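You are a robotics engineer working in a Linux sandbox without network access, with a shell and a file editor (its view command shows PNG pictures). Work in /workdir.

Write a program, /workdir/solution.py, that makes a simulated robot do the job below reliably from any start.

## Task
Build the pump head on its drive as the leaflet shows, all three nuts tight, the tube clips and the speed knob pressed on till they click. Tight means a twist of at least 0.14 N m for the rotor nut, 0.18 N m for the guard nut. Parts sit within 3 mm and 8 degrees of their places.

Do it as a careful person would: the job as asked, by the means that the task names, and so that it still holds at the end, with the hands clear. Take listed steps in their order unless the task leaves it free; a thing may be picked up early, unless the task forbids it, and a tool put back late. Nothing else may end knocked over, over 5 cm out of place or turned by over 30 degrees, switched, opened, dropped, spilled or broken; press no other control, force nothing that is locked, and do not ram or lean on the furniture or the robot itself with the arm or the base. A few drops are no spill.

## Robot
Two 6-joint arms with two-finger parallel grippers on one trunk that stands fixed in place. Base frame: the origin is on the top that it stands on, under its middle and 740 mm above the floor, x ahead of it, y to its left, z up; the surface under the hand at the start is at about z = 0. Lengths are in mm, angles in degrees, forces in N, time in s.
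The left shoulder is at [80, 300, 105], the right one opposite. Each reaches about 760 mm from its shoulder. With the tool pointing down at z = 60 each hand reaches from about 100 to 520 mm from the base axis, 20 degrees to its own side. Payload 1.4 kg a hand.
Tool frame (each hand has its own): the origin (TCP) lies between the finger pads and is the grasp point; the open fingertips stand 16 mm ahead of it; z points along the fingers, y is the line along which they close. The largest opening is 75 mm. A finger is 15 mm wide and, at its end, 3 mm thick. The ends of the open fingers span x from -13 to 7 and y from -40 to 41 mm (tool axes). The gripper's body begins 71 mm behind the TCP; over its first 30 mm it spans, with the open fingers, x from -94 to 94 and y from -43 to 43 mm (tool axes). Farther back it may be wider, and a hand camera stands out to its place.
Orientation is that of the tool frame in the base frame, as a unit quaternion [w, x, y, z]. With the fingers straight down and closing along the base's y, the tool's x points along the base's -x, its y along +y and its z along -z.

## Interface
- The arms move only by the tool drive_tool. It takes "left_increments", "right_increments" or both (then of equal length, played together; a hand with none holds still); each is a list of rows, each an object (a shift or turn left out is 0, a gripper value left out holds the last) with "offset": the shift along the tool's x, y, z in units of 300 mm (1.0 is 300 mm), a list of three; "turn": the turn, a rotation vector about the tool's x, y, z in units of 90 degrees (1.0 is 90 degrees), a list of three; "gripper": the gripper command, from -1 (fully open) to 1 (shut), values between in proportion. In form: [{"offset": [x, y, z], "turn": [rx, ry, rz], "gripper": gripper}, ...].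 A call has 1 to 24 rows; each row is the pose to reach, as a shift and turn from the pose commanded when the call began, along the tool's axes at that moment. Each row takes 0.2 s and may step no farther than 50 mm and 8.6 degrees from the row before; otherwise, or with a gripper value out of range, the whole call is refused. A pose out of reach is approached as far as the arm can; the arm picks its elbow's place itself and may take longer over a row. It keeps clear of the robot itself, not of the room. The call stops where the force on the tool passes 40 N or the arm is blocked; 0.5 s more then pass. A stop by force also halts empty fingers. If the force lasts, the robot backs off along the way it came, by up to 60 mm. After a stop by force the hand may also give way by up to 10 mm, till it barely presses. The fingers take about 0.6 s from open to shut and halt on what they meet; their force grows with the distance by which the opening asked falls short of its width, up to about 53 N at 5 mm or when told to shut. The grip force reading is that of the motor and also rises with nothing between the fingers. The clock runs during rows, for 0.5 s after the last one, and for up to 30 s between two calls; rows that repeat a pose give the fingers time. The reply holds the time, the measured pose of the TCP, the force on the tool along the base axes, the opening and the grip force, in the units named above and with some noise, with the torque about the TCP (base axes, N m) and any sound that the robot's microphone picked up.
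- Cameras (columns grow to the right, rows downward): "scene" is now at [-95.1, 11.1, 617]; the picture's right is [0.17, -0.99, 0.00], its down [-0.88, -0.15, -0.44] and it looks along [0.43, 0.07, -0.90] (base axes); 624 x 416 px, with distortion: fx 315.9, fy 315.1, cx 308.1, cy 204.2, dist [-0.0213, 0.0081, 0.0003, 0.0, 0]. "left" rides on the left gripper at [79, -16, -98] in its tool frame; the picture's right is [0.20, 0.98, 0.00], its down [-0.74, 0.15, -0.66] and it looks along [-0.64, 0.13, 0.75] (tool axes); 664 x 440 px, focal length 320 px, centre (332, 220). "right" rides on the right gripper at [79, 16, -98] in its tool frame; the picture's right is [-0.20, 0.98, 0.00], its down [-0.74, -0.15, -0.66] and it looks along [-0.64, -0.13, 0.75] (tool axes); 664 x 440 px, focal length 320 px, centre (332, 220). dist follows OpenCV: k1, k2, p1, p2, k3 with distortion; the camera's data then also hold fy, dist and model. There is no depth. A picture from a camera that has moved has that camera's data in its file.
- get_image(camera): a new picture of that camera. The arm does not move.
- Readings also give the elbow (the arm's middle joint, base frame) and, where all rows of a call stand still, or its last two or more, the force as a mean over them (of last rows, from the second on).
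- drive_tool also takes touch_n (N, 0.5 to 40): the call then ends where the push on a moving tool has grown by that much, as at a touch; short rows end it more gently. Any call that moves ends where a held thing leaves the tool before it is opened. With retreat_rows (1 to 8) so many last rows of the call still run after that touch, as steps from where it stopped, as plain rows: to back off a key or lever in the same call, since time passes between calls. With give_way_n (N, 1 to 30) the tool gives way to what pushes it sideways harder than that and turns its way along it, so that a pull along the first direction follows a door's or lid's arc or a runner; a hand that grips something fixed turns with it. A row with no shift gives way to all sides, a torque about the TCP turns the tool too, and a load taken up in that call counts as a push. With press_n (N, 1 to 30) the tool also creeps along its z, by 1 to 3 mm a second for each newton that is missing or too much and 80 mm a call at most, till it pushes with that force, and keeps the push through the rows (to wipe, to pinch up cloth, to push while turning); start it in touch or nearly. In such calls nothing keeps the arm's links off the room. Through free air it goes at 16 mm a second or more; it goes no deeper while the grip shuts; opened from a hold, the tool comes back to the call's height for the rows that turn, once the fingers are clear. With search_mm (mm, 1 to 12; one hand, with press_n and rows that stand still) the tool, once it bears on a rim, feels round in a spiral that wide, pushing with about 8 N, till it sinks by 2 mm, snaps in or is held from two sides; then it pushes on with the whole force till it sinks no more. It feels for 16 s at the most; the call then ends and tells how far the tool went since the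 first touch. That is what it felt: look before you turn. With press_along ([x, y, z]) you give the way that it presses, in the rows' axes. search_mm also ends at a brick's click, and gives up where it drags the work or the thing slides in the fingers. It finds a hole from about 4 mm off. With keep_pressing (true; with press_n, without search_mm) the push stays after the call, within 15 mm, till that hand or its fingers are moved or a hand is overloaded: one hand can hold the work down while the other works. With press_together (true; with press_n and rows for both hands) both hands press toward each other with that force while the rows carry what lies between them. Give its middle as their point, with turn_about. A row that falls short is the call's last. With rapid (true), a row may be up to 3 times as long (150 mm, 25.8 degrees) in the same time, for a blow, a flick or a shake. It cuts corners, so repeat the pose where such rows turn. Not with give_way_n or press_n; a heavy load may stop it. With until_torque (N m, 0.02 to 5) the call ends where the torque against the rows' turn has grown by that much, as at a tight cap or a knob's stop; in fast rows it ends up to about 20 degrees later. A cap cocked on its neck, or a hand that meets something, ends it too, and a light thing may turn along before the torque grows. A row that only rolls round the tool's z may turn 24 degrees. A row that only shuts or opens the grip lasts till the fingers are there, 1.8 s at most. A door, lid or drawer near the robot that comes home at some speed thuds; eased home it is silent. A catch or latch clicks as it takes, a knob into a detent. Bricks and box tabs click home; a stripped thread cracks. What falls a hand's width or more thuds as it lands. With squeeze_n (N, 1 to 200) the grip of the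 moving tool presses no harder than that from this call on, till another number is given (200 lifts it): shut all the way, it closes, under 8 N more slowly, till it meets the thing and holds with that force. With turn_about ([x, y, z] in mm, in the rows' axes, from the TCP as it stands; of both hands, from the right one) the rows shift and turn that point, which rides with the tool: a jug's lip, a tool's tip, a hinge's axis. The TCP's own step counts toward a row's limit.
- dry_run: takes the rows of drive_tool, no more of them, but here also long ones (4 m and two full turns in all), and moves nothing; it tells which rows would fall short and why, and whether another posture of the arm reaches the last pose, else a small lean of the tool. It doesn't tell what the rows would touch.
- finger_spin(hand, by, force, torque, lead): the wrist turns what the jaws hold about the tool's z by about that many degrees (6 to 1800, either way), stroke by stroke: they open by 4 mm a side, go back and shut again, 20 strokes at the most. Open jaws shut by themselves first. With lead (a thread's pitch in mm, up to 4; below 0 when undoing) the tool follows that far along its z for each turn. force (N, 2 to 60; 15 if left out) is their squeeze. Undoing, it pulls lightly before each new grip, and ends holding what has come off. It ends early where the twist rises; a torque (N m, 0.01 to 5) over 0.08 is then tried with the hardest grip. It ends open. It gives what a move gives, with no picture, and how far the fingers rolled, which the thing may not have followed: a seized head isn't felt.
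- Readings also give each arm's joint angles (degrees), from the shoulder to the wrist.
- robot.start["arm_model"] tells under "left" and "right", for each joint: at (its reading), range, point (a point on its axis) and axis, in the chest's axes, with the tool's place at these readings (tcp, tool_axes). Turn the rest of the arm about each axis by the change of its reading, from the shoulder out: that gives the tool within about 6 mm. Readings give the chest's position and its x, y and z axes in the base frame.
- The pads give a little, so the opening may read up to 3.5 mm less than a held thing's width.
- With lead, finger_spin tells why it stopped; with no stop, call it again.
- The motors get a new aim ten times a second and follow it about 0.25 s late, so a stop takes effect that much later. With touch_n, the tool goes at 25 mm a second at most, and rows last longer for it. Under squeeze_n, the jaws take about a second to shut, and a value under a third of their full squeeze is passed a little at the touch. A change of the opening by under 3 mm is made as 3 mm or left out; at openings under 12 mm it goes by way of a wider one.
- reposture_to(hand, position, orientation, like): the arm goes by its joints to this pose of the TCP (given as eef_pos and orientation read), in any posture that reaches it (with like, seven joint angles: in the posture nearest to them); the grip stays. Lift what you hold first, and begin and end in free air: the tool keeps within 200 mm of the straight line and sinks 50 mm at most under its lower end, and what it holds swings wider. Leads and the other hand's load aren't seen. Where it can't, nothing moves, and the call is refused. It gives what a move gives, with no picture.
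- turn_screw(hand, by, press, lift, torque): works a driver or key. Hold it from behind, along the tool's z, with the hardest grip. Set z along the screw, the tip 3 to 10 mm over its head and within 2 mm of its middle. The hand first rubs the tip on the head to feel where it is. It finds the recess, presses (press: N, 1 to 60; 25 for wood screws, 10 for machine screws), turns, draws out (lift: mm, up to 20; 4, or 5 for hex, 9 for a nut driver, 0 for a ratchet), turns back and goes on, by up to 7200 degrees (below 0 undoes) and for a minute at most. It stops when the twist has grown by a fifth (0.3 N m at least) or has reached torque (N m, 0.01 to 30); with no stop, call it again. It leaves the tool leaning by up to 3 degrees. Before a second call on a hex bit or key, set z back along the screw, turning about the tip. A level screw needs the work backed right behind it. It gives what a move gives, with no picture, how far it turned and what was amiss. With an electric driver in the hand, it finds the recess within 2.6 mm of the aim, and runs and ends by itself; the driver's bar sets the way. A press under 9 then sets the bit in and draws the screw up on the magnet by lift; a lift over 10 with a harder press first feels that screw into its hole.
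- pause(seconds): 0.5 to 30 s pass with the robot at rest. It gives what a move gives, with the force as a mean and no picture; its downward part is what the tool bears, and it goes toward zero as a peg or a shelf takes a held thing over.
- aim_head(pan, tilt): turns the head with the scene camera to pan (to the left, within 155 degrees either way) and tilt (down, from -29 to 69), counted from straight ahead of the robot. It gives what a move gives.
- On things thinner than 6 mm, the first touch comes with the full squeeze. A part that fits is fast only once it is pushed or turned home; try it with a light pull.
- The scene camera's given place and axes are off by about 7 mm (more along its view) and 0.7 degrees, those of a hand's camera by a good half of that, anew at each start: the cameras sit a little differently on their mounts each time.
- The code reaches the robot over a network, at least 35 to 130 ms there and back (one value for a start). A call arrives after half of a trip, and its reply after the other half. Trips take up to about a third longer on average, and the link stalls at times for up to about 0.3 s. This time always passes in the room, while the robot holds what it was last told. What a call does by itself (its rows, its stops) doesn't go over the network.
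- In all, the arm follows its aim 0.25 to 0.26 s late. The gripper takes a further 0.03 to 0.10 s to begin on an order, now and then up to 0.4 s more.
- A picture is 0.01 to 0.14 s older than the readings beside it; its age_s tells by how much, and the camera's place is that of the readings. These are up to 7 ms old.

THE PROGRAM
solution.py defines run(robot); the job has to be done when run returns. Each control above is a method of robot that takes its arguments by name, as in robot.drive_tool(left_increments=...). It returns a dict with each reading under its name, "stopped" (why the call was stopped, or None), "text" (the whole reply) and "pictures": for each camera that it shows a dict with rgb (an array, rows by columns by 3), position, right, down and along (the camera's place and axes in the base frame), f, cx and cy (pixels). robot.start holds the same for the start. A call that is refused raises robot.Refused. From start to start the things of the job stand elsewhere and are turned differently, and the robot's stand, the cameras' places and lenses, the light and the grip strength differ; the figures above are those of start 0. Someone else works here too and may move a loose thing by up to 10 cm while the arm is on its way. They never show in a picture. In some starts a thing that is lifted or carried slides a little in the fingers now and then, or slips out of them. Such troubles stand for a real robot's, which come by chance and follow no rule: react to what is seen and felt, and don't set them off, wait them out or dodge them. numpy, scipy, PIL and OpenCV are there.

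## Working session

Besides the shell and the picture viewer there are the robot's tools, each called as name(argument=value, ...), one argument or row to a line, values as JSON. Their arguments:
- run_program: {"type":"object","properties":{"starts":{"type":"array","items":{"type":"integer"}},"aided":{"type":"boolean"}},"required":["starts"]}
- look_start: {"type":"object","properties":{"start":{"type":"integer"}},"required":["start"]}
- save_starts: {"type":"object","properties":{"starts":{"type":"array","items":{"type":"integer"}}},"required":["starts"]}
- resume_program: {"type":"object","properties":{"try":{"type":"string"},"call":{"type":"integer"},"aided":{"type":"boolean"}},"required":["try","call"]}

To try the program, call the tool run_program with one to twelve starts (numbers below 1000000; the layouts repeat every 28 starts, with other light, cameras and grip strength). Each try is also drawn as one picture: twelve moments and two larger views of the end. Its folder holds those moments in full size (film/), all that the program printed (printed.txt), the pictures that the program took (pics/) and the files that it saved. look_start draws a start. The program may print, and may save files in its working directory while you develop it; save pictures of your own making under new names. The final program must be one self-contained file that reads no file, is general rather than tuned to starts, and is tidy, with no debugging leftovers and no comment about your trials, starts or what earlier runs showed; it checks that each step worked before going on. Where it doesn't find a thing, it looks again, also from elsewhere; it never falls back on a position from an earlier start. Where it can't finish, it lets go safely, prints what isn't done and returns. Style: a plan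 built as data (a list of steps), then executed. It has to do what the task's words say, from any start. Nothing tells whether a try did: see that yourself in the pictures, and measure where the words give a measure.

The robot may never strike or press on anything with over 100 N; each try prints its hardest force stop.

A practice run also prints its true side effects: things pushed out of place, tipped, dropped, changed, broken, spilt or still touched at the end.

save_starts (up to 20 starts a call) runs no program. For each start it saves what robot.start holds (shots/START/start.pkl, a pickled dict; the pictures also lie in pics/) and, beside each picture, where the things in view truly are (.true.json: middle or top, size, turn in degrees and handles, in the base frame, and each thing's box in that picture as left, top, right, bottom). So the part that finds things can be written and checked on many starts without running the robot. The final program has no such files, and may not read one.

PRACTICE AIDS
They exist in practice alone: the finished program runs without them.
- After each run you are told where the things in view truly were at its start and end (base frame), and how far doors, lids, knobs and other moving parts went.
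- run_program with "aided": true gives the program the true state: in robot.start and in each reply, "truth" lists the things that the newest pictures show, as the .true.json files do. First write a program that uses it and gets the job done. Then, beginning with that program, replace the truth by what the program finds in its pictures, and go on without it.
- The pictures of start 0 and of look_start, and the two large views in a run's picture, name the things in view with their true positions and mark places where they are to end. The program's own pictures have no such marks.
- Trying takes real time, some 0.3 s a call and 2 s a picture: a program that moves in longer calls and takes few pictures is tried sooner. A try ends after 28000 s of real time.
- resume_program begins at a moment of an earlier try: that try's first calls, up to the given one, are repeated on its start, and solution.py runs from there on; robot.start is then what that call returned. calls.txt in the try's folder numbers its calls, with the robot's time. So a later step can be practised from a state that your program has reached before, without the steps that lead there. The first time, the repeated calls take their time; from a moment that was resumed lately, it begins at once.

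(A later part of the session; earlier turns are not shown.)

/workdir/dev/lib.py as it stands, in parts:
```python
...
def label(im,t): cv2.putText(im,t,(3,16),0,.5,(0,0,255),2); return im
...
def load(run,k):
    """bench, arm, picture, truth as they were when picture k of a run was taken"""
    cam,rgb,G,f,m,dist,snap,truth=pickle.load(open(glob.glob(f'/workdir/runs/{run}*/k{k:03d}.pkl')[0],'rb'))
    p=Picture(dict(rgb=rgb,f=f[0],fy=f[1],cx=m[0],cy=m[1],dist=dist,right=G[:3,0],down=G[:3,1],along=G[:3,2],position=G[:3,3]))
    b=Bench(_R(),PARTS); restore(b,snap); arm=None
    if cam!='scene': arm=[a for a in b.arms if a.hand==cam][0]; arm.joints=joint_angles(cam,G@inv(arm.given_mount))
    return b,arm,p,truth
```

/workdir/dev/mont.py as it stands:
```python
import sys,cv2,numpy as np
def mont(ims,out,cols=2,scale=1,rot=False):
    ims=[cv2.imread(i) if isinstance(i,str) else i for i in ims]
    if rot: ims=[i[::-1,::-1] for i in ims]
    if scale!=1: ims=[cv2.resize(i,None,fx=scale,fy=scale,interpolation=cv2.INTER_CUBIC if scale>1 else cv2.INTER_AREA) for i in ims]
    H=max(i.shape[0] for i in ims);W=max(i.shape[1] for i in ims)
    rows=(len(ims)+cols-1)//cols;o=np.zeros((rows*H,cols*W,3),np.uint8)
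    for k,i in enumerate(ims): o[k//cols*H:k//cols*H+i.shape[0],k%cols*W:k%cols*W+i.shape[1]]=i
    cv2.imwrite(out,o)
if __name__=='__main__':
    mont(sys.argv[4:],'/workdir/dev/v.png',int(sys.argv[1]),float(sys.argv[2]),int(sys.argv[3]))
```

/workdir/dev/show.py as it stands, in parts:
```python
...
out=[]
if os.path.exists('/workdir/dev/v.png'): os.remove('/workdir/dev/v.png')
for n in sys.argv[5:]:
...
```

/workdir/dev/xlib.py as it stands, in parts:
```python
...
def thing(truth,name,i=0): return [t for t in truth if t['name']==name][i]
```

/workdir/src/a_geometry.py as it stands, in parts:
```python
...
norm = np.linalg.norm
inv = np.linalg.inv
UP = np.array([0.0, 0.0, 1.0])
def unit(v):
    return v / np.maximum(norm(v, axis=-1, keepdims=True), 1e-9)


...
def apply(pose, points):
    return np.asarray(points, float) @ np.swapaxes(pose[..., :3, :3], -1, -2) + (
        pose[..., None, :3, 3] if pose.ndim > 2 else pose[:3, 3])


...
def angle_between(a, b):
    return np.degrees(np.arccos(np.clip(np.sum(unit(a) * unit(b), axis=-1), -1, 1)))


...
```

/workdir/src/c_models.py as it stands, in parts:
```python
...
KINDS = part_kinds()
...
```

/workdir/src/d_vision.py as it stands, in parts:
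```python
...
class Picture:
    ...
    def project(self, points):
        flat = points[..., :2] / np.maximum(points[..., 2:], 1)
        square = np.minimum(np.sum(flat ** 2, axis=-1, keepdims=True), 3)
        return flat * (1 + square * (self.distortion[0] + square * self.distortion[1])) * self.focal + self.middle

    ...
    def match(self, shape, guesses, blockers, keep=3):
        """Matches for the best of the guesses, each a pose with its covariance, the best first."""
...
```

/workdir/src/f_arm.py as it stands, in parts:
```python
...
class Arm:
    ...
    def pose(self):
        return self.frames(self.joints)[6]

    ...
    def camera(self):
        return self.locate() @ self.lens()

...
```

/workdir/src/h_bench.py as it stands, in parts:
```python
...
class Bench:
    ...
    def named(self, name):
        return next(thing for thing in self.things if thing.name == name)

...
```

```bash
cd /workdir/runs; grep -A30 Traceback 014_start113/notes.txt | grep 'File' | cut -c1-90 | head -12; grep -B25 Traceback 014_start113/notes.txt | cut -c1-130; echo; awk '/CHECKPOINT 12/{f=1} f' 014_start120/notes.txt | grep -v 'see \(drive\|board\|rack\|leaf\)' | cut -c1-125 | head -60
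```

```text
  File "solution.py", line 2498, in run
  File "solution.py", line 2400, in run
  File "solution.py", line 2377, in persist
  File "solution.py", line 2362, in do_step
  File "solution.py", line 2142, in lay_on
  File "solution.py", line 2071, in engage
  File "solution.py", line 2067, in hover
  File "solution.py", line 1253, in settle
  File "solution.py", line 1205, in rows_through
  File "solution.py", line 1075, in paced
  File "solution.py", line 98, in gap
[128 t181 p37]    see rotor True 0.65 0.91 [ 0.1  0.  -0.   0.   0.  -0. ]
[128 t181 p37]    see drive True 0.8 0.51 [-0.   0.2  0.1  0.1  0.   0.1]
[128 t181 p37] miss [ 0.71  0.38  0.64  0.07 -0.01  0.24]
[130 t183 p38]    see rotor True 0.65 0.91 [ 0.1  0.   0.1 -0.   0.   0. ]
[130 t183 p38]    see drive True 0.8 0.5 [ 0.2 -0.4  0.   0.  -0.  -0. ]
[130 t183 p38] miss [ 0.42  0.45 -0.83  0.05  0.2  -0.27]
[135 t191 p39]    see rotor True 0.65 0.91 [ 0.1  0.1 -0.  -0.   0.  -0. ]
[135 t191 p39]    see drive True 0.79 0.5 [0.3 0.  0.4 0.1 0.  0. ]
[135 t191 p39] miss [0.5  0.94 1.37 0.48 0.11 0.05]
[136 t192 p39] down 0 [ 0.64 -0.16 -8.8  -0.09  0.21  0.01] [1.7, -1.4, 0.4]
[137 t194 p39] sink 23.2 [-0.51  0.65 22.86 -0.19  0.3  -0.16] [0.8, 0.9, 0.3]
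[138 t195 p39] sink 7.9 [-0.37 -0.09  9.5  -0.51  0.47 -0.17] [0.9, 0.2, -1.2]
[139 t196 p39] sink -3 [-0.3  -0.61 -0.17 -0.75  0.56 -0.17] [-0.8, 0.1, 2.0]
[142 t199 p40]    see drive True 0.79 0.54 [-0.3  0.2  0.1 -0.  -0.1 -0. ]
[142 t199 p40]    see rotor True 0.68 0.89 [ 0.7  0.3 -2.4  0.9 -2.2 -0.1]
[142 t199 p40] misfit rotor [ 0.74 -2.38  2.33]
[142 t199 p40] CHECKPOINT 13 142 cpu 35
[147 t208 p41]    see board True 0.97 0.19 [-0.6  0.2 -0.9  0.   0.   0.2]
[147 t208 p41]    identify roller 1 True [('roller 1', 0.75, 1.0, 0)] white [ 359.3 -308.4    8.7] tilt 2.0
[147 t208 p41]    identify guard nut 1 True [('guard nut 1', 0.8, 1.0, 1), ('knob', 0.61, 1.0, 1)] black [ 249.8 -308.4    8.2] ti
[147 t208 p41]    identify knob None [('guard nut 2', 0.66, 0.29, -1), ('knob', 0.93, 0.16, -1)] black [ 431.7 -208.3   26.9] tilt
[147 t208 p41] leg right (22, (0, 0, 10), -150, 6) 37.5 7 0 [415.03  76.25  59.67]
[153 t218 p42]    see roller 1 True 0.79 1.0 [-0.3 -0.3 -1.3 -0.   0.2  0. ]
[155 t221 p42] closed in [-0.54  0.27  0.68  0.13 -0.11  0.33] [0.4, -0.2, -0.7]
[158 t224 p43]    see roller 1 True 0.67 0.66 [ 0.9  0.   0.  -0.1  0.3 -0. ]
[161 t232 p43] Traceback (most recent call last):

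[121 t172 p28] CHECKPOINT 12 121 cpu 22
[124 t177 p29]    identify roller 2 True [('roller 2', 0.79, 1.0, 0)] white [ 337.1 -300.7    8.6] tilt 1.0
[124 t177 p29]    identify knob False [('guard nut 2', 0.41, 0.61, 0), ('knob', 0.39, 0.51, 0)] None [ 262.3 -229.1   25.9] t
[124 t177 p29] leg left (22, (0, 0, 10), 50, 6) 38.6 7 0 [347.55 148.99  62.93]
[133 t193 p30]    see roller 2 True 0.65 1.0 [ 0.4  0.2  1.8  0.1 -0.5  0.1]
[134 t194 p30] closed in [ 1.57 -1.06 -0.19  0.17  0.32  0.2 ] [0.1, -0.5, 0.5]
[137 t198 p31]    see roller 2 True 0.74 0.74 [-6.6 -0.1  1.4  0.4  0.1  0. ]
[142 t205 p32]    see roller 2 True 0.68 0.74 [-0.4 -0.1 -0.  -0.1  0.   0. ]
[142 t205 p32]    see rotor True 0.63 0.75 [ 0.1 -0.1  0.4 -0.1  0.1  0.1]
[145 t209 p33]    see roller 2 True 0.72 0.74 [-0.1  0.   0.1 -0.   0.   0. ]
[145 t209 p33]    see rotor True 0.63 0.73 [ 0.1 -0.1  0.3 -0.   0.   0. ]
[145 t209 p33] miss [-0.15  0.06 -1.9  -0.1   0.12 -0.52]
[146 t211 p33] down 0 [ 5.99  1.83 -0.5   0.78 -1.82 -0.3 ] [0.3, 0.3, 0.8]
[147 t214 p33] down 2 [ 6.16  1.94 -3.12  0.89 -1.67 -0.37] [1.1, -0.3, 0.2]
[148 t217 p33] down 4 [ 5.18  3.56 -2.62  1.17 -1.79 -0.01] [1.6, -0.1, -0.1]
[154 t226 p34]    see roller 2 True 0.7 0.74 [-0.2 -0.   0.   0.   0.   0. ]
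[154 t226 p34]    see rotor True 0.62 0.74 [-0.1 -0.2  0.1 -0.   0.   0.1]
[154 t226 p34] miss [ 0.35  0.9  -1.72 -0.01 -0.06 -0.12]
[156 t228 p35]    see roller 2 True 0.68 0.74 [-0.1  0.  -0.  -0.  -0.   0. ]
[156 t228 p35]    see rotor True 0.63 0.74 [-0.2 -0.2  0.  -0.   0.   0.1]
[156 t228 p35] miss [0.22 0.83 0.09 0.2  0.04 0.09]
[161 t235 p36]    see roller 2 True 0.69 0.74 [-0.1 -0.  -0.  -0.   0.   0. ]
[161 t235 p36]    see rotor True 0.63 0.74 [-0.1 -0.1  0.  -0.  -0.   0.1]
[161 t235 p36] miss [ 0.86  0.8  -0.09  0.28  0.01 -0.4 ]
[166 t243 p37]    see roller 2 True 0.72 0.74 [ 0.   0.   0.1  0.   0.  -0. ]
[166 t243 p37]    see rotor True 0.62 0.73 [-0.1 -0.1  0.   0.   0.   0.1]
[166 t243 p37] miss [-0.24  0.24 -2.44 -0.29  0.   -0.23]
[167 t244 p37] down 0 [ 5.37  1.01  0.42  0.66 -1.44 -0.5 ] [1.1, 0.0, 0.3]
[168 t248 p37] down 2 [ 5.76  2.22 -2.61  1.01 -1.2  -0.58] [1.3, 0.2, 0.8]
[169 t250 p37] down 4 [ 5.8   2.08 -2.71  1.06 -1.34 -0.61] [0.2, -0.6, 1.2]
[175 t259 p38]    see roller 2 True 0.68 0.74 [-0. -0.  0.  0.  0.  0.]
[175 t259 p38]    see rotor True 0.6 0.74 [-0.1 -0.1  0.1 -0.   0.   0.1]
[175 t259 p38] miss [-0.43  0.75 -0.77  0.18  0.13 -0.01]
[180 t266 p39]    see roller 2 True 0.68 0.75 [-0.  0. -0. -0.  0.  0.]
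[180 t266 p39]    see rotor True 0.63 0.74 [-0.1 -0.1  0.1 -0.   0.   0.1]
[180 t266 p39] miss [ 0.41 -0.4  -0.21 -0.09 -0.04 -0.33]
[181 t268 p39] down 0 [ 5.14  0.74  0.7   0.61 -1.84 -0.4 ] [0.4, 0.2, 2.0]
[182 t271 p39] down 2 [ 5.03  0.84  0.62  0.85 -2.18 -0.63] [-1.6, 0.8, 2.9]
[183 t274 p39] down 4 [ 4.4   1.09  0.31  0.9  -2.16 -0.49] [-0.2, 0.1, 2.4]
[189 t283 p40]    see roller 2 True 0.68 0.74 [-0. -0.  0. -0. -0.  0.]
[189 t283 p40]    see rotor True 0.62 0.74 [ 0.  -0.   0.  -0.   0.   0.1]
[189 t283 p40] miss [ 0.46 -0.53 -0.69  0.01 -0.19 -0.57]
[192 t287 p41]    see roller 2 True 0.67 0.74 [-0.  0.  0. -0. -0. -0.]
[192 t287 p41]    see rotor True 0.6 0.74 [-0.1 -0.2  0.  -0.   0.   0.1]
[192 t287 p41] miss [ 0.39  0.9  -0.59 -0.02  0.19 -0.09]
[195 t291 p42]    see roller 2 True 0.67 0.74 [-0. -0.  0.  0. -0.  0.]
[195 t291 p42]    see rotor True 0.62 0.73 [-0.   0.   0.  -0.  -0.   0.1]
[195 t291 p42] miss [-0.1  -0.27 -0.65 -0.04  0.15 -0.08]
[196 t292 p42] down 0 [ 5.42  0.04  0.34  0.3  -1.34 -0.23] [-4.0, 3.3, 7.0]
[197 t295 p42] down 2 [ 5.13  0.76  0.08  0.4  -1.74 -0.4 ] [-1.5, 1.3, 4.4]
[198 t298 p42] down 4 [ 5.46 -0.21  0.08  0.56 -2.01 -0.54] [-4.0, 2.7, 3.8]
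[204 t307 p43]    see roller 2 True 0.69 0.74 [-0.1  0.   0.3  0.  -0.  -0. ]
[204 t307 p43]    see rotor True 0.64 0.73 [-0.   0.  -0.  -0.   0.   0.1]
[204 t307 p43] miss [ 0.02  0.08 -2.32 -0.02 -0.01 -0.16]
[205 t309 p43] down 0 [ 5.45  2.02  0.44  0.66 -1.76 -0.23] [-0.6, 0.4, 1.6]
[206 t312 p43] down 2 [ 6.05  2.49 -1.76  0.85 -1.85 -0.53] [0.2, -0.5, 0.5]
[207 t315 p43] down 4 [ 5.76  3.54 -3.8   1.04 -1.45 -0.12] [1.4, -0.9, 0.0]
[211 t319 p44]    see roller 2 True 0.72 0.74 [-0.   0.   0.2 -0.  -0.   0. ]
[211 t319 p44]    see rotor True 0.66 0.73 [ 0.6 -0.5 -0.1 -0.6 -0.1  1.4]
[211 t319 p44] miss [-0.8   1.02 -0.41  0.29  0.6  -1.47]
```

```bash
cd /workdir; cat > dev/t_v.py <<'E'
from lib import *
# usage: t_v.py cols size run:k:thing[,thing] ...   (state as after the picture, i.e. next snapshot's things)
ims=[]
for a in sys.argv[3:]:
    run,k,names=a.split(':'); k=int(k); im=cv2.imread(glob.glob(f'/workdir/runs/{run}*/o{k:03d}.jpg')[0])
    b,arm,p,T=load(run,k); t=b.named(names.replace('_',' ')); uv=p.project(apply(inv(arm.camera().pose)@t.pose,t.shape.centre)); r=int(max(75,2.6*t.shape.radius*320/norm(t.centre-arm.camera().pose[:3,3])))*1
    uv=((p.size-1-uv)*2).astype(int); im=cv2.copyMakeBorder(im,2*r,2*r,2*r,2*r,0)[uv[1]+r//2:uv[1]+7*r//2,uv[0]+r//2:uv[0]+7*r//2]
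    ims.append(label(cv2.resize(im,(int(sys.argv[2]),)*2,interpolation=cv2.INTER_CUBIC),f'{run[4:]} {k}'))
mont(ims,'/workdir/dev/v.png',int(sys.argv[1]))
E
cd dev; python t_v.py 3 480 014_start113:40:rotor 014_start120:30:roller_2 014_start120:31:roller_2 014_start120:33:roller_2 014_start120:37:roller_2 014_start120:42:roller_2
```

```text
(no output)
```

View /workdir/dev/v.png

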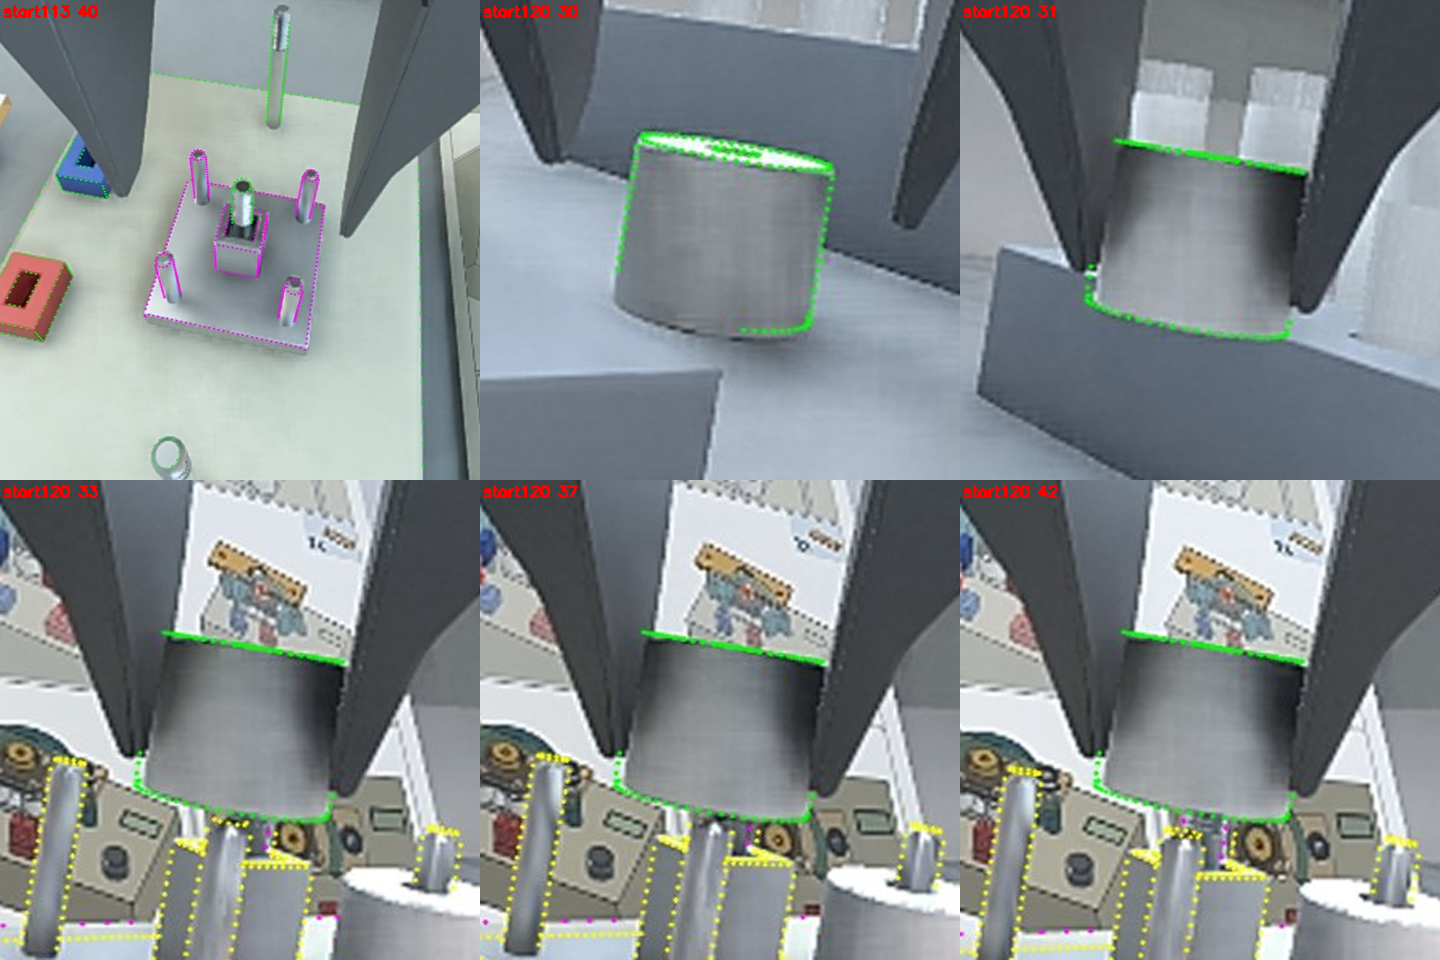

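```bash
cd /workdir/runs; awk '/CHECKPOINT 12/{f=1} f' 014_start121/notes.txt | grep 'leg\|SETB\|set down\|sink\|down 0\|misfit\|identify roller 2' | cut -c1-125 | head -40; echo; awk '/CHECKPOINT 7/{f=1} f' 014_start114/notes.txt | grep -v 'see \(drive\|board\|rack\|leaf\)\|search' | cut -c1-135 | head -42
```

```text
[235 t423 p48]    identify roller 2 True [('roller 2', 0.82, 0.75, 0)] white [ 447.3 -198.9   22. ] tilt 0.0
[235 t423 p48] leg right (22, (0, 0, 10), 40, 6) 36.1 7 0 [364.58 111.01  62.88]
[246 t435 p50] SETBACK the roller 2 can't reach its seat with this grasp
[253 t445 p50] set down [-3.56 -2.11  0.51  0.31 -0.64  0.07] [-0.4, 0.3, -0.1]
[258 t449 p51]    identify roller 2 True [('roller 2', 0.85, 0.76, 0)] white [ 449.9 -198.6   22.6] tilt 0.0
[258 t449 p51] leg right (22, (0, 0, 10), 40, 6) 35.9 7 0 [364.62 110.86  62.88]
[278 t476 p55] down 0 [ 1.8   1.32  1.92  1.16 -0.86 -0.15] [-0.1, 2.3, 3.4]
[289 t495 p57] down 0 [ 2.77  2.05  1.85  1.17 -0.91 -0.23] [0.1, 2.1, 3.3]
[300 t513 p59] down 0 [-0.1   1.18  1.69  0.82 -0.71 -0.34] [-0.2, 0.0, 3.4]
[318 t543 p62] down 0 [ 2.52  1.06  1.75  0.95 -0.75 -0.21] [-0.7, -0.3, 1.7]
[325 t556 p63] down 0 [ 1.4   2.91  1.88  0.88 -0.97 -0.  ] [-0.5, 2.2, 3.1]
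[348 t593 p67] down 0 [ 2.21  0.07  1.64  0.96 -1.04 -0.27] [-1.7, -1.0, 3.0]
[357 t610 p68] down 0 [-0.29  1.23  1.61  0.67 -0.76 -0.1 ] [0.0, 0.4, 1.8]
[369 t632 p70] down 0 [ 6.18  1.5   1.15  0.9  -0.99 -0.31] [0.0, 0.7, -0.6]
[372 t640 p70] sink 6.2 [ 5.93  0.76 20.3   0.8  -1.44 -0.4 ] [-0.1, 0.5, 3.5]
[374 t644 p70] sink 5.7 [ 6.85  0.63 20.05  1.03 -2.31 -0.49] [-0.3, -1.0, 1.9]
[376 t648 p70] sink 2.8 [ 6.13  2.01 17.69  1.52 -1.84 -0.41] [-0.2, 1.3, 1.7]
[378 t651 p70] sink 2.1 [ 5.74  2.77 16.83  1.63 -1.84 -0.37] [0.0, 0.7, 1.6]
[379 t654 p70] SETBACK the roller 2 is stuck on the way to its seat
[386 t666 p70] set down [ 0.17 -0.79 -2.46  0.09  0.17  0.47] [-0.8, 0.2, 1.4]
[391 t670 p71]    identify roller 2 True [('roller 2', 0.72, 0.76, 0)] white [ 450.7 -197.8   22.6] tilt 0.0
[391 t670 p71] leg right (22, (0, 0, 10), 40, 6) 36.4 7 0 [364.54 108.7   62.54]
[421 t710 p76] down 0 [ 3.66  0.43  2.    0.95 -0.93 -0.59] [0.2, 0.3, 1.3]
[440 t748 p79] down 0 [ 3.36  0.94  0.65  0.63 -1.07 -0.15] [-1.6, -1.4, 1.4]
[464 t787 p83] down 0 [ 0.45  1.61  0.38  0.78 -0.71 -0.29] [-0.5, 0.0, 0.6]
[482 t815 p87] down 0 [ 3.18  1.16  0.66  0.92 -1.   -0.4 ] [0.4, 0.3, 2.5]
[501 t845 p91] down 0 [ 0.87  1.73  0.54  0.74 -0.78 -0.28] [-0.9, -1.4, -1.0]
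[524 t884 p95] down 0 [ 2.65 -0.82  0.33  0.88 -0.92 -0.43] [-0.6, -0.5, 1.3]
[543 t916 p98] down 0 [ 0.61 -0.    0.65  0.96 -0.86 -0.43] [-1.4, 0.6, 1.1]
[566 t953 p102] down 0 [ 4.33  0.4   0.18  0.76 -0.31 -0.3 ] [-0.8, 0.5, 0.6]
[569 t961 p102] sink 4.9 [ 4.7  -2.48 18.43  0.27 -1.51 -0.89] [-0.3, 1.5, 3.2]
[571 t964 p102] sink 3.0 [ 5.85 -2.   18.01  0.67 -1.68 -0.94] [-0.5, 1.1, 3.2]
[573 t969 p102] sink -3.0 [ 5.35  0.08 10.07  0.93 -1.54 -0.67] [0.2, 0.7, 1.2]
[575 t974 p102] sink -5.7 [ 4.02  0.71  8.85  1.09 -1.17 -0.7 ] [-0.4, -1.1, 2.1]
[576 t977 p102] SETBACK the roller 2 is stuck on the way to its seat
[583 t987 p102] set down [-0.8  -0.75 -0.1   0.19  0.01  0.04] [0.4, 0.0, 0.1]
[622 t1039 p113]    identify roller 2 True [('roller 2', 0.84, 0.76, 0)] white [ 451.9 -199.4   22.7] tilt 0.0
[622 t1039 p113] leg right (22, (0, 0, 10), 40, 6) 36.0 7 0 [365.82 109.97  62.77]
[644 t1072 p117] down 0 [ 2.17  0.87  1.22  1.24 -0.82 -0.27] [-0.7, -2.7, 0.6]
[650 t1084 p118] down 0 [ 3.   -0.12  2.09  0.93 -0.7  -0.59] [0.3, 1.4, 2.1]

[595 t902 p114] CHECKPOINT 7 595 cpu 56
[598 t905 p115]    identify track True [('track', 0.75, 1.0, 0)] None [339.9 428.9  18.4] tilt 1.0
[598 t905 p115] leg left (11.1, array([ 0. , 45.5, 26. ]), -10, 0.0) 35.4 7 0 [362.06  62.91  55.01]
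[605 t912 p116]    see track True 0.76 0.75 [ 3.2  0.7  1.4 -0.1 -0.4 -0.5]
[608 t917 p116] closed in [ 4.56  1.5  -1.23 -0.33  0.64  0.35] [-0.3, -0.5, 1.0]
[611 t921 p116] SETBACK the fingers have not closed on the track
[615 t924 p117]    identify track True [('track', 0.72, 1.0, 0)] None [343.  431.6  18.3] tilt 1.0
[615 t924 p117] leg left (11.1, array([ 0. , 45.5, 26. ]), -10, 2.0) 41.1 7 0 [361.91  62.82  55.01]
[621 t929 p118]    see track True 0.79 0.75 [ 2.3 -0.2  0.8 -0.  -0.5 -0.2]
[623 t931 p118] closed in [ 2.17  0.72 -1.13 -0.39  0.2   0.22] [0.0, 1.1, 1.7]
[626 t935 p118] SETBACK the fingers have not closed on the track
[630 t938 p119]    identify track True [('track', 0.75, 1.0, 0)] None [345.9 435.2  18.3] tilt 1.0
[630 t938 p119] leg left (11.1, array([ 0. , 45.5, 26. ]), -10, 0.0) 43.3 7 0 [361.84  62.66  55.01]
[636 t943 p120]    see track True 0.79 0.75 [ 2.7  0.6  0.8  0.  -0.6 -0.1]
[639 t948 p120] closed in [ 3.63  1.48 -1.97 -0.32  0.71  0.04] [-1.0, -0.2, 2.6]
[642 t951 p120] SETBACK the fingers have not closed on the track
[680 t995 p131]    identify track True [('track', 0.75, 1.0, 0)] None [350.4 436.8  18.3] tilt 0.0
[680 t995 p131] leg left (11.1, array([ 0. , 45.5, 26. ]), -10, 0.0) 45.8 7 0 [361.65  61.77  55.01]
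[686 t1000 p132]    see track True 0.78 0.75 [ 2.3 -0.6  0.7 -0.  -0.5  0. ]
[689 t1005 p132] closed in [ 3.49  0.01 -3.82 -0.22  0.83  0.  ] [-0.7, -0.4, 2.2]
[689 t1005 p132] SETBACK the fingers came down on something near the track
[693 t1008 p133]    identify track True [('track', 0.74, 1.0, 0)] None [350.4 437.6  18.3] tilt 1.0
[693 t1008 p133] leg left (11.1, array([ 0. , 45.5, 26. ]), -10, 2.0) 51.3 7 0 [361.56  61.65  55.01]
[699 t1013 p134]    see track True 0.78 0.75 [ 2.5  0.7  0.5 -0.  -0.6 -0. ]
[702 t1017 p134] closed in [ 2.2   0.24 -0.94 -0.04  0.4   0.14] [0.3, 1.6, 2.2]
[705 t1021 p134] SETBACK the fingers have not closed on the track
[709 t1023 p135]    identify track True [('track', 0.76, 1.0, 0)] None [353.6 441.2  18.3] tilt 1.0
[709 t1023 p135] leg left (11.1, array([ 0. , 45.5, 26. ]), -10, 0.0) 53.2 7 0 [361.51  61.65  55.01]
[715 t1028 p136]    see track True 0.78 0.75 [ 2.1  2.   0.7  0.2 -0.6 -0.4]
[718 t1033 p136] closed in [ 3.32  0.81 -3.02 -0.33  0.61  0.13] [-0.8, 0.1, 1.1]
[718 t1033 p136] SETBACK the fingers came down on something near the track
[722 t1036 p137]    identify track True [('track', 0.78, 1.0, 0)] None [354.5 440.   18.2] tilt 1.0
[722 t1036 p137] leg left (11.1, array([15.56, 42.76, 26.  ]), 10, 1.6666666666666667) 55.3 7 0 [313.02 286.39   0.  ]
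[728 t1042 p138]    see track True 0.74 0.84 [ 0.1  0.9  0.5 -0.  -0.2  0.1]
[730 t1045 p138] closed in [-0.03 -1.12  0.14  0.03  0.    0.02] [-0.7, 0.0, 1.0]
[733 t1048 p139]    see track True 0.49 0.68 [-4.5  2.4  2.1 -1.3  0.  -2.7]
[738 t1056 p139] set down [ 0.04 -0.72 -0.82 -0.18  0.21  0.2 ] [0.9, -0.6, 1.4]
[743 t1061 p140]    identify track True [('track', 0.78, 0.96, 0)] None [322.3 291.4  18.3] tilt 0.0
[743 t1061 p140] leg left (11.1, array([ 0. , 45.5, 26. ]), 30, 0.0) 28.0 7 0 [361.34  61.66  55.01]
[750 t1070 p141]    see track True 0.8 0.81 [ 0.4 -0.3  0.2  0.  -0.2 -0.1]
[751 t1072 p141] closed in [ 0.4   0.26  0.76 -0.09 -0.19  0.32] [0.4, 0.4, -0.2]
[754 t1074 p142]    see track True 0.69 0.86 [ 0.7  1.6  2.4 -0.5 -0.   0.9]
```

```bash
cd /workdir/runs; grep 'leg\|SETB\|set down\|misfit\|closed in\|identify \(track\|guard nut 1\)\|see track' 014_start93/notes.txt | cut -c1-135 | head -32;  echo; head -c 9000 014_start113/notes.txt | grep -v 'see \(drive\|board\|rack\|leaf\)' | cut -c1-200 | head -24; grep 'leg\|misfit' 014_start114/notes.txt | head -16 | cut -c1-110
```

```text
[39 t58 p13]    identify track True [('track', 0.78, 1.0, 0)] None [484.  430.4  18.4] tilt 1.0
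[39 t58 p13] leg left (11.1, array([ 0. , 45.5, 26. ]), 20, 0.0) 52.9 7 0 [218.79 267.     0.  ]
[45 t65 p14]    see track True 0.66 0.78 [ 1.1  0.2  1.4 -0.3 -0.   0.2]
[49 t72 p14] closed in [-0.76 -1.01 -3.07  0.37 -0.09  0.  ] [-0.2, -0.1, 0.4]
[49 t72 p14] SETBACK the fingers came down on something near the track
[53 t75 p15]    identify track True [('track', 0.78, 1.0, 0)] None [484.2 430.5  18. ] tilt 1.0
[53 t75 p15] leg left (11.1, array([15.56, 42.76, 26.  ]), 20, 1.6666666666666667) 54.8 7 0 [218.79 267.     0.  ]
[59 t81 p16]    see track True 0.74 0.82 [ 0.7 -0.5  1.  -0.2 -0.1  0.2]
[61 t83 p16] closed in [-0.8   0.21 -0.76  0.49 -0.28  0.17] [2.1, 1.0, 0.2]
[64 t86 p17]    see track True 0.76 0.71 [-3.   2.   2.4 -1.3  0.5 -2.4]
[68 t92 p17] set down [ 1.16  0.7  -0.87  0.09  0.06  0.5 ] [-0.9, 0.7, 2.0]
[73 t96 p18]    identify track True [('track', 0.79, 1.0, 0)] None [226.5 265.7  17.8] tilt 0.0
[73 t96 p18] leg left (11.1, array([ 0. , 45.5, 26. ]), 30, 0.0) 27.2 7 0 [370.02  94.96  55.  ]
[80 t107 p19]    see track True 0.77 0.75 [-0.6  1.8  0.7  0.2 -0.1 -0.1]
[81 t109 p19] closed in [-0.19  0.61  0.1   0.1   0.03  0.14] [0.0, -0.7, 0.1]
[84 t112 p20]    see track True 0.65 0.83 [ 1.   1.3  1.1 -0.1  0.   0.6]
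[89 t118 p21]    see track True 0.63 0.83 [-0.3  0.4  0.3 -0.1  0.  -0.1]
[94 t126 p22]    see track True 0.64 0.83 [-0.2  0.2  0.2 -0.   0.  -0. ]
[99 t133 p23]    see track True 0.65 0.83 [-0.1  0.2  0.2 -0.1  0.  -0. ]
[104 t141 p24]    see track True 0.65 0.83 [-0.1  0.1  0.2 -0.1  0.  -0. ]
[106 t143 p25]    see track True 0.65 0.83 [-0.1  0.1  0.2 -0.1  0.   0. ]
[114 t152 p26]    see track True 0.83 0.56 [-0.1 -0.1 -0.6 -0.2  0.1 -0.1]
[114 t152 p26] misfit track [ 0.09 -0.43  0.42]
[117 t155 p27] leg left (56, (0, 0, 4), 20, 0.0) 26.7 7 0 [369.83  94.87  92.  ]
[124 t162 p28] closed in [ 0.11  0.11  0.24  0.23 -0.1   0.29] [1.1, -0.9, 0.1]
[150 t194 p35] misfit guard [ 0.15 -0.48  0.5 ]
[155 t201 p36]    identify guard nut 1 True [('guard nut 1', 0.84, 1.0, 1), ('knob', 0.67, 1.0, 1)] black [ 248.7 -258.8    7.8] tilt 1
[155 t201 p36] leg right (26.6, (0, 0, 10), 40, 2) 32.5 7 0 [370.6  158.81 100.01]
[164 t212 p37] closed in [-0.16 -0.79  1.23  0.05 -0.19  0.29] [-1.1, 0.7, 0.2]
[167 t216 p38] SETBACK there is no room for the arm where it is to go
[173 t223 p38] set down [-0.59  1.09 -0.3   0.06 -0.1   0.18] [0.2, 0.6, 0.1]
[178 t228 p39]    identify guard nut 1 True [('guard nut 1', 0.82, 1.0, 1), ('knob', 0.67, 1.0, 1)] black [ 247.8 -258.9    6.8] tilt 1

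[7 t10 p3]    search drive:390,69 leaflet:553,92 board:367,-176 rack:370,-366 rotor:331,260 roller 1:367,-315 roller 2:166,19 roller 3:172,-127 roller 4:218,-18 plate:282,387 rotor nut:156,-56 track:4
[36 t53 p12]    search rotor:330,258 roller 1:362,-307 roller 2:158,25 roller 3:203,-12 roller 4:165,-122 plate:281,384 rotor nut:143,-50 track:470,384 blue clip:451,-63 red clip:191,-296 guard:234,10
[39 t59 p13]    identify rotor True [('rotor', 0.69, 1.0, 0)] None [332.3 256.5  17.1] tilt 1.0
[39 t59 p13] leg left (50, (0, 0, 4.5), 10, 1) 31.7 7 0 [398.56  94.26  55.  ]
[45 t65 p14]    see rotor False
[45 t65 p14] SETBACK the rotor has moved
[49 t68 p15]    identify rotor False [('rotor', 0.05, 0.97, 0)] None [332.1 256.5  17. ] tilt 1.0
[52 t72 p16]    identify rotor False [('rotor', 0.09, 1.0, 0)] None [332.1 256.5  17. ] tilt 1.0
[55 t77 p17]    search rotor:MISSING roller 1:361,-309 roller 2:200,-14 roller 3:156,22 roller 4:164,-124 plate:280,384 rotor nut:141,-53 track:469,385 blue clip:MISSING red clip:190,-299 guard:233,10
[58 t86 p18]    search rotor:MISSING blue clip:MISSING
[61 t88 p19]    search rotor:MISSING blue clip:345,123
[64 t91 p20]    search rotor:MISSING
[67 t95 p21]    search rotor:MISSING
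[70 t99 p22]    search rotor:MISSING
[73 t102 p23]    search rotor:MISSING
[78 t110 p24]    search rotor:MISSING
[78 t110 p24] SETBACK the rotor is nowhere to be seen
[82 t116 p25]    search rotor:MISSING roller 1:361,-309 roller 2:200,-14 roller 3:156,22 roller 4:163,-125 plate:279,384 rotor nut:141,-53 track:468,385 blue clip:MISSING red clip:190,-299 guard:232,1
[85 t123 p26]    search rotor:MISSING blue clip:MISSING
[88 t127 p27]    search rotor:MISSING blue clip:343,122
[91 t131 p28]    search rotor:MISSING
[94 t133 p29]    search rotor:MISSING
[99 t142 p30]    search rotor:250,264
[104 t149 p31]    identify rotor False [('rotor', 0.25, 1.0, 0)] None [250.3 263.7  17.2] tilt 1.0
[39 t64 p13] leg left (50, (0, 0, 4.5), 10, 1) 30.8 7 0 [360.83  62.75  55.  ]
[69 t104 p18] misfit rotor [ 0.16 -0.68  0.39]
[74 t111 p19] leg right (22, (0, 0, 10), 20, 2) 28.7 7 0 [343.37  45.08  62.28]
[104 t149 p24] misfit roller 1 [0.24 0.72 0.12]
[107 t152 p25] leg right (22, (0, 0, 10), 30, 2) 32.8 7 0 [343.75  81.28  62.75]
[224 t339 p45] misfit roller 2 [2.01 0.01 1.24]
[227 t341 p46] misfit roller 2 [ 1.92 -0.35  0.88]
[232 t349 p47] leg left (22, (0, 0, 10), 20, 2) 28.7 7 0 [379.15  45.16  63.35]
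[251 t380 p52] leg left (22, (0, 0, 10), 20, 2) 28.6 7 0 [379.82  45.42  63.36]
[308 t462 p62] misfit roller 3 [0.12 0.29 0.1 ]
[313 t469 p63] leg right (22, (0, 0, 10), 30, 2) 31.6 7 0 [382.59  79.23  62.61]
[454 t684 p89] misfit roller 4 [ 0.11 -0.08  0.03]
[459 t690 p90] leg left (50, (0, 0, 5), 10, 1) 30.5 7 0 [362.69  62.94  82.2 ]
[484 t719 p95] misfit plate [ 0.06 -0.53  0.34]
[489 t727 p96] leg right (26.6, (0, 0, 10), 20, 2) 28.4 7 0 [362.13  62.91  90.01]
[514 t760 p101] misfit rotor nut [0.08 6.29 0.07]
```

```bash
cd /workdir; grep -n "MATCH_FLOOR =" -A2 src/*.py; cat > dev/t_err.py <<'E'
from lib import *
import re as _re
NAMES={'pump drive':'drive','pump rotor':'rotor','rotor plate':'plate','roller':'roller','rotor nut':'brass nut','guard nut':'black nut','tube track':'track','rotor guard':'guard','speed knob':'knob','blue tube clip':'blue clip','red tube clip':'red clip'}
def truth_of(t,T):
    tr=[x for x in T if NAMES.get(x['name']) and KINDS[NAMES[x['name']]] is t.kind]
    return min(tr,key=lambda x:norm(t.centre-x['centre'])) if tr else None
for run in sys.argv[1:]:
    rows={}; leg=0
    for l in open(glob.glob(f'../runs/{run}*/notes.txt')[0]):
        if '] leg ' in l: leg+=1
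        m=_re.match(r'\[\d+ t\d+ p(\d+)\] miss ',l)
        if m: rows.setdefault(leg,[]).append(int(m.group(1)))
    for leg,ks in rows.items():
        out=[]
        for k in ks[1:][:5] or ks:
            b,arm,p,T=load(run,k); t=arm.held; d=truth_of(b.drive,T); tr=truth_of(t,T)
            if not tr or not d: continue
            f=unit(-arm.pose[:3,0]*(1,1,0)) ; R=np.array([f,np.cross(UP,f),UP])
            e=(t.centre-apply(b.drive.pose,(0,0,56.5)))-(np.array(tr['centre'])-d['centre'])
            out.append(np.r_[R@e,tr['tilt'],angle_between(t.pose[:3,2],UP)])
        if out: print(run,t.name,arm.hand,'tilt',arm.grasp.tilt,'n',len(ks),'k',ks[0],'err fwd,left,up, true tilt, est tilt',np.mean(out,0).round(1))
E
cd dev; python t_err.py 014_start114 014_start120 014_start121 014_start93 014_start116 014_start113; python - <<'E'
import pickle
L=pickle.load(open('/workdir/runs/014_start114/log.pkl','rb'))
for i in list(range(603,611))+list(range(752,757)):
    n,k,r=L[i]; print(i+1,n,r.get('left_eef_pos'),r.get('left_opening'),r.get('left_finger_force'),r.get('left_joint angles'),[(t['centre'],t['yaw'],t['tilt']) for t in r.get('truth',[]) if 'track' in t['name']],r.get('stopped'))
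E
```

```text
src/e_filter.py:6:MATCH_FLOOR = np.diag([0.15, 0.15, 0.35, 0.1, 0.1, 0.1]) ** 2
src/e_filter.py-7-
src/e_filter.py-8-
014_start114 rotor left tilt 10 n 1 k 17 err fwd,left,up, true tilt, est tilt [ 0.2 -0.5  0.5  0.   0.2]
014_start114 roller 1 right tilt 20 n 1 k 23 err fwd,left,up, true tilt, est tilt [-0.6 -0.4  1.   1.   0.3]
014_start114 roller 2 right tilt 30 n 16 k 29 err fwd,left,up, true tilt, est tilt [-3.3  0.2  2.   2.   0.2]
014_start114 roller 3 left tilt 20 n 6 k 56 err fwd,left,up, true tilt, est tilt [-1.6 -0.9  1.8  1.   0.2]
014_start114 roller 4 right tilt 30 n 22 k 67 err fwd,left,up, true tilt, est tilt [-1.1 -1.4  1.1  1.   0.4]
014_start114 plate left tilt 10 n 1 k 94 err fwd,left,up, true tilt, est tilt [1.5 0.4 0.2 0.  0.4]
014_start114 rotor nut right tilt 20 n 1 k 100 err fwd,left,up, true tilt, est tilt [ 0.4 -1.5 -0.1  1.   0.2]
014_start120 rotor left tilt 10 n 1 k 17 err fwd,left,up, true tilt, est tilt [ 0.7 -0.  -0.2  1.   0.2]
014_start120 roller 1 right tilt 30 n 4 k 24 err fwd,left,up, true tilt, est tilt [-0.8  0.   0.7  0.3  0.6]
014_start120 roller 2 left tilt 50 n 15 k 33 err fwd,left,up, true tilt, est tilt [-6.5  0.2  0.6  0.   0.5]
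014_start120 roller 2 left tilt 50 n 10 k 52 err fwd,left,up, true tilt, est tilt [-6.7  0.2  0.8  4.6  0.7]
014_start121 rotor left tilt 10 n 2 k 17 err fwd,left,up, true tilt, est tilt [0.4 0.2 0.8 1.  0.2]
014_start121 roller 1 right tilt 30 n 23 k 24 err fwd,left,up, true tilt, est tilt [-1.9 -0.2  1.7  1.   0.4]
014_start121 roller 2 right tilt 40 n 16 k 55 err fwd,left,up, true tilt, est tilt [-4.4  0.4  1.9  2.   1.6]
014_start121 roller 2 right tilt 40 n 28 k 75 err fwd,left,up, true tilt, est tilt [-3.9  0.9  1.8  2.   1.9]
014_start121 roller 2 right tilt 40 n 14 k 117 err fwd,left,up, true tilt, est tilt [-3.9  0.8  1.8  2.   1.5]
014_start93 track left tilt 30 n 4 k 22 err fwd,left,up, true tilt, est tilt [0.  0.9 0.1 0.  0.2]
014_start93 guard left tilt 20 n 4 k 31 err fwd,left,up, true tilt, est tilt [-0.1  0.3  0.1  0.   0.1]
014_start93 guard nut 1 right tilt 40 n 1 k 46 err fwd,left,up, true tilt, est tilt [ 2.6 -2.8  2.   1.   0.4]
014_start116 rotor left tilt 10 n 3 k 17 err fwd,left,up, true tilt, est tilt [0.8 0.3 0.3 0.  0.2]
014_start116 plate left tilt 10 n 2 k 25 err fwd,left,up, true tilt, est tilt [-0.   0.   0.   1.   0.4]
014_start116 rotor nut right tilt 30 n 4 k 33 err fwd,left,up, true tilt, est tilt [-0.  -1.4  0.4  1.3  0.2]
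014_start113 rotor left tilt 0 n 4 k 36 err fwd,left,up, true tilt, est tilt [-0.1  0.3  0.   0.   0.2]
604 drive_tool [362.1, 426.6, 56.9] 25.0 0.0 [-30.2, 29.3, 0.0, 85.9, 73.5, 83.8, 34.5] [([329.0, 441.0, 19.0], -113.0, 0)] None
605 get_image None None None None [([329.0, 441.0, 19.0], -113.0, 0)] None
606 drive_tool [362.3, 424.7, 58.4] 25.0 0.1 [-30.2, 29.3, 0.0, 85.7, 74.0, 83.2, 34.1] [([329.0, 441.0, 19.0], -113.0, 0)] None
607 drive_tool [360.8, 421.5, 35.6] 25.0 0.3 [-29.7, 30.4, 0.0, 89.5, 69.5, 83.4, 34.1] [([329.0, 441.0, 19.0], -113.0, 0)] None
608 drive_tool [359.1, 420.8, 33.2] 25.0 0.5 [-29.7, 30.5, 0.0, 90.0, 69.2, 83.4, 34.1] [([330.0, 441.0, 19.0], -113.0, 0)] None
609 drive_tool [359.2, 420.0, 32.6] 15.2 40.9 [-29.6, 30.4, 0.0, 90.2, 69.1, 83.4, 34.2] [([332.0, 444.0, 19.0], -120.0, 0)] None
610 drive_tool [362.5, 421.5, 30.5] 29.2 0.1 [-29.6, 30.5, 0.0, 90.2, 68.1, 83.4, 34.2] [([332.0, 444.0, 19.0], -120.0, 0)] None
611 drive_tool [361.4, 418.4, 69.4] 29.2 0.0 [-29.2, 28.8, 0.0, 84.1, 76.7, 83.5, 34.3] [([332.0, 444.0, 19.0], -120.0, 0)] None
753 drive_tool [348.5, 321.0, 64.3] 12.5 45.5 [-13.4, 2.1, 0.0, 116.7, 56.2, 59.9, -78.2] [([315.0, 306.0, 57.0], -64.0, 2)] None
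754 get_image None None None None [([315.0, 306.0, 57.0], -64.0, 2)] None
755 dry_run None None None None [([315.0, 306.0, 57.0], -64.0, 2)] None
756 drive_tool [396.6, 229.0, 148.7] 0.0 31.9 [4.2, 9.7, 0.0, 89.1, 71.8, 60.3, -71.7] [([328.0, 277.0, 19.0], -66.0, 0)] stopped in row 6 (left hand): the held thing left the tool; the commanded pose is now the measured one
757 drive_tool [396.6, 228.9, 148.6] 0.0 32.2 [4.2, 9.8, 0.0, 89.1, 71.8, 60.3, -71.7] [([328.0, 277.0, 19.0], -66.0, 0)] None
```

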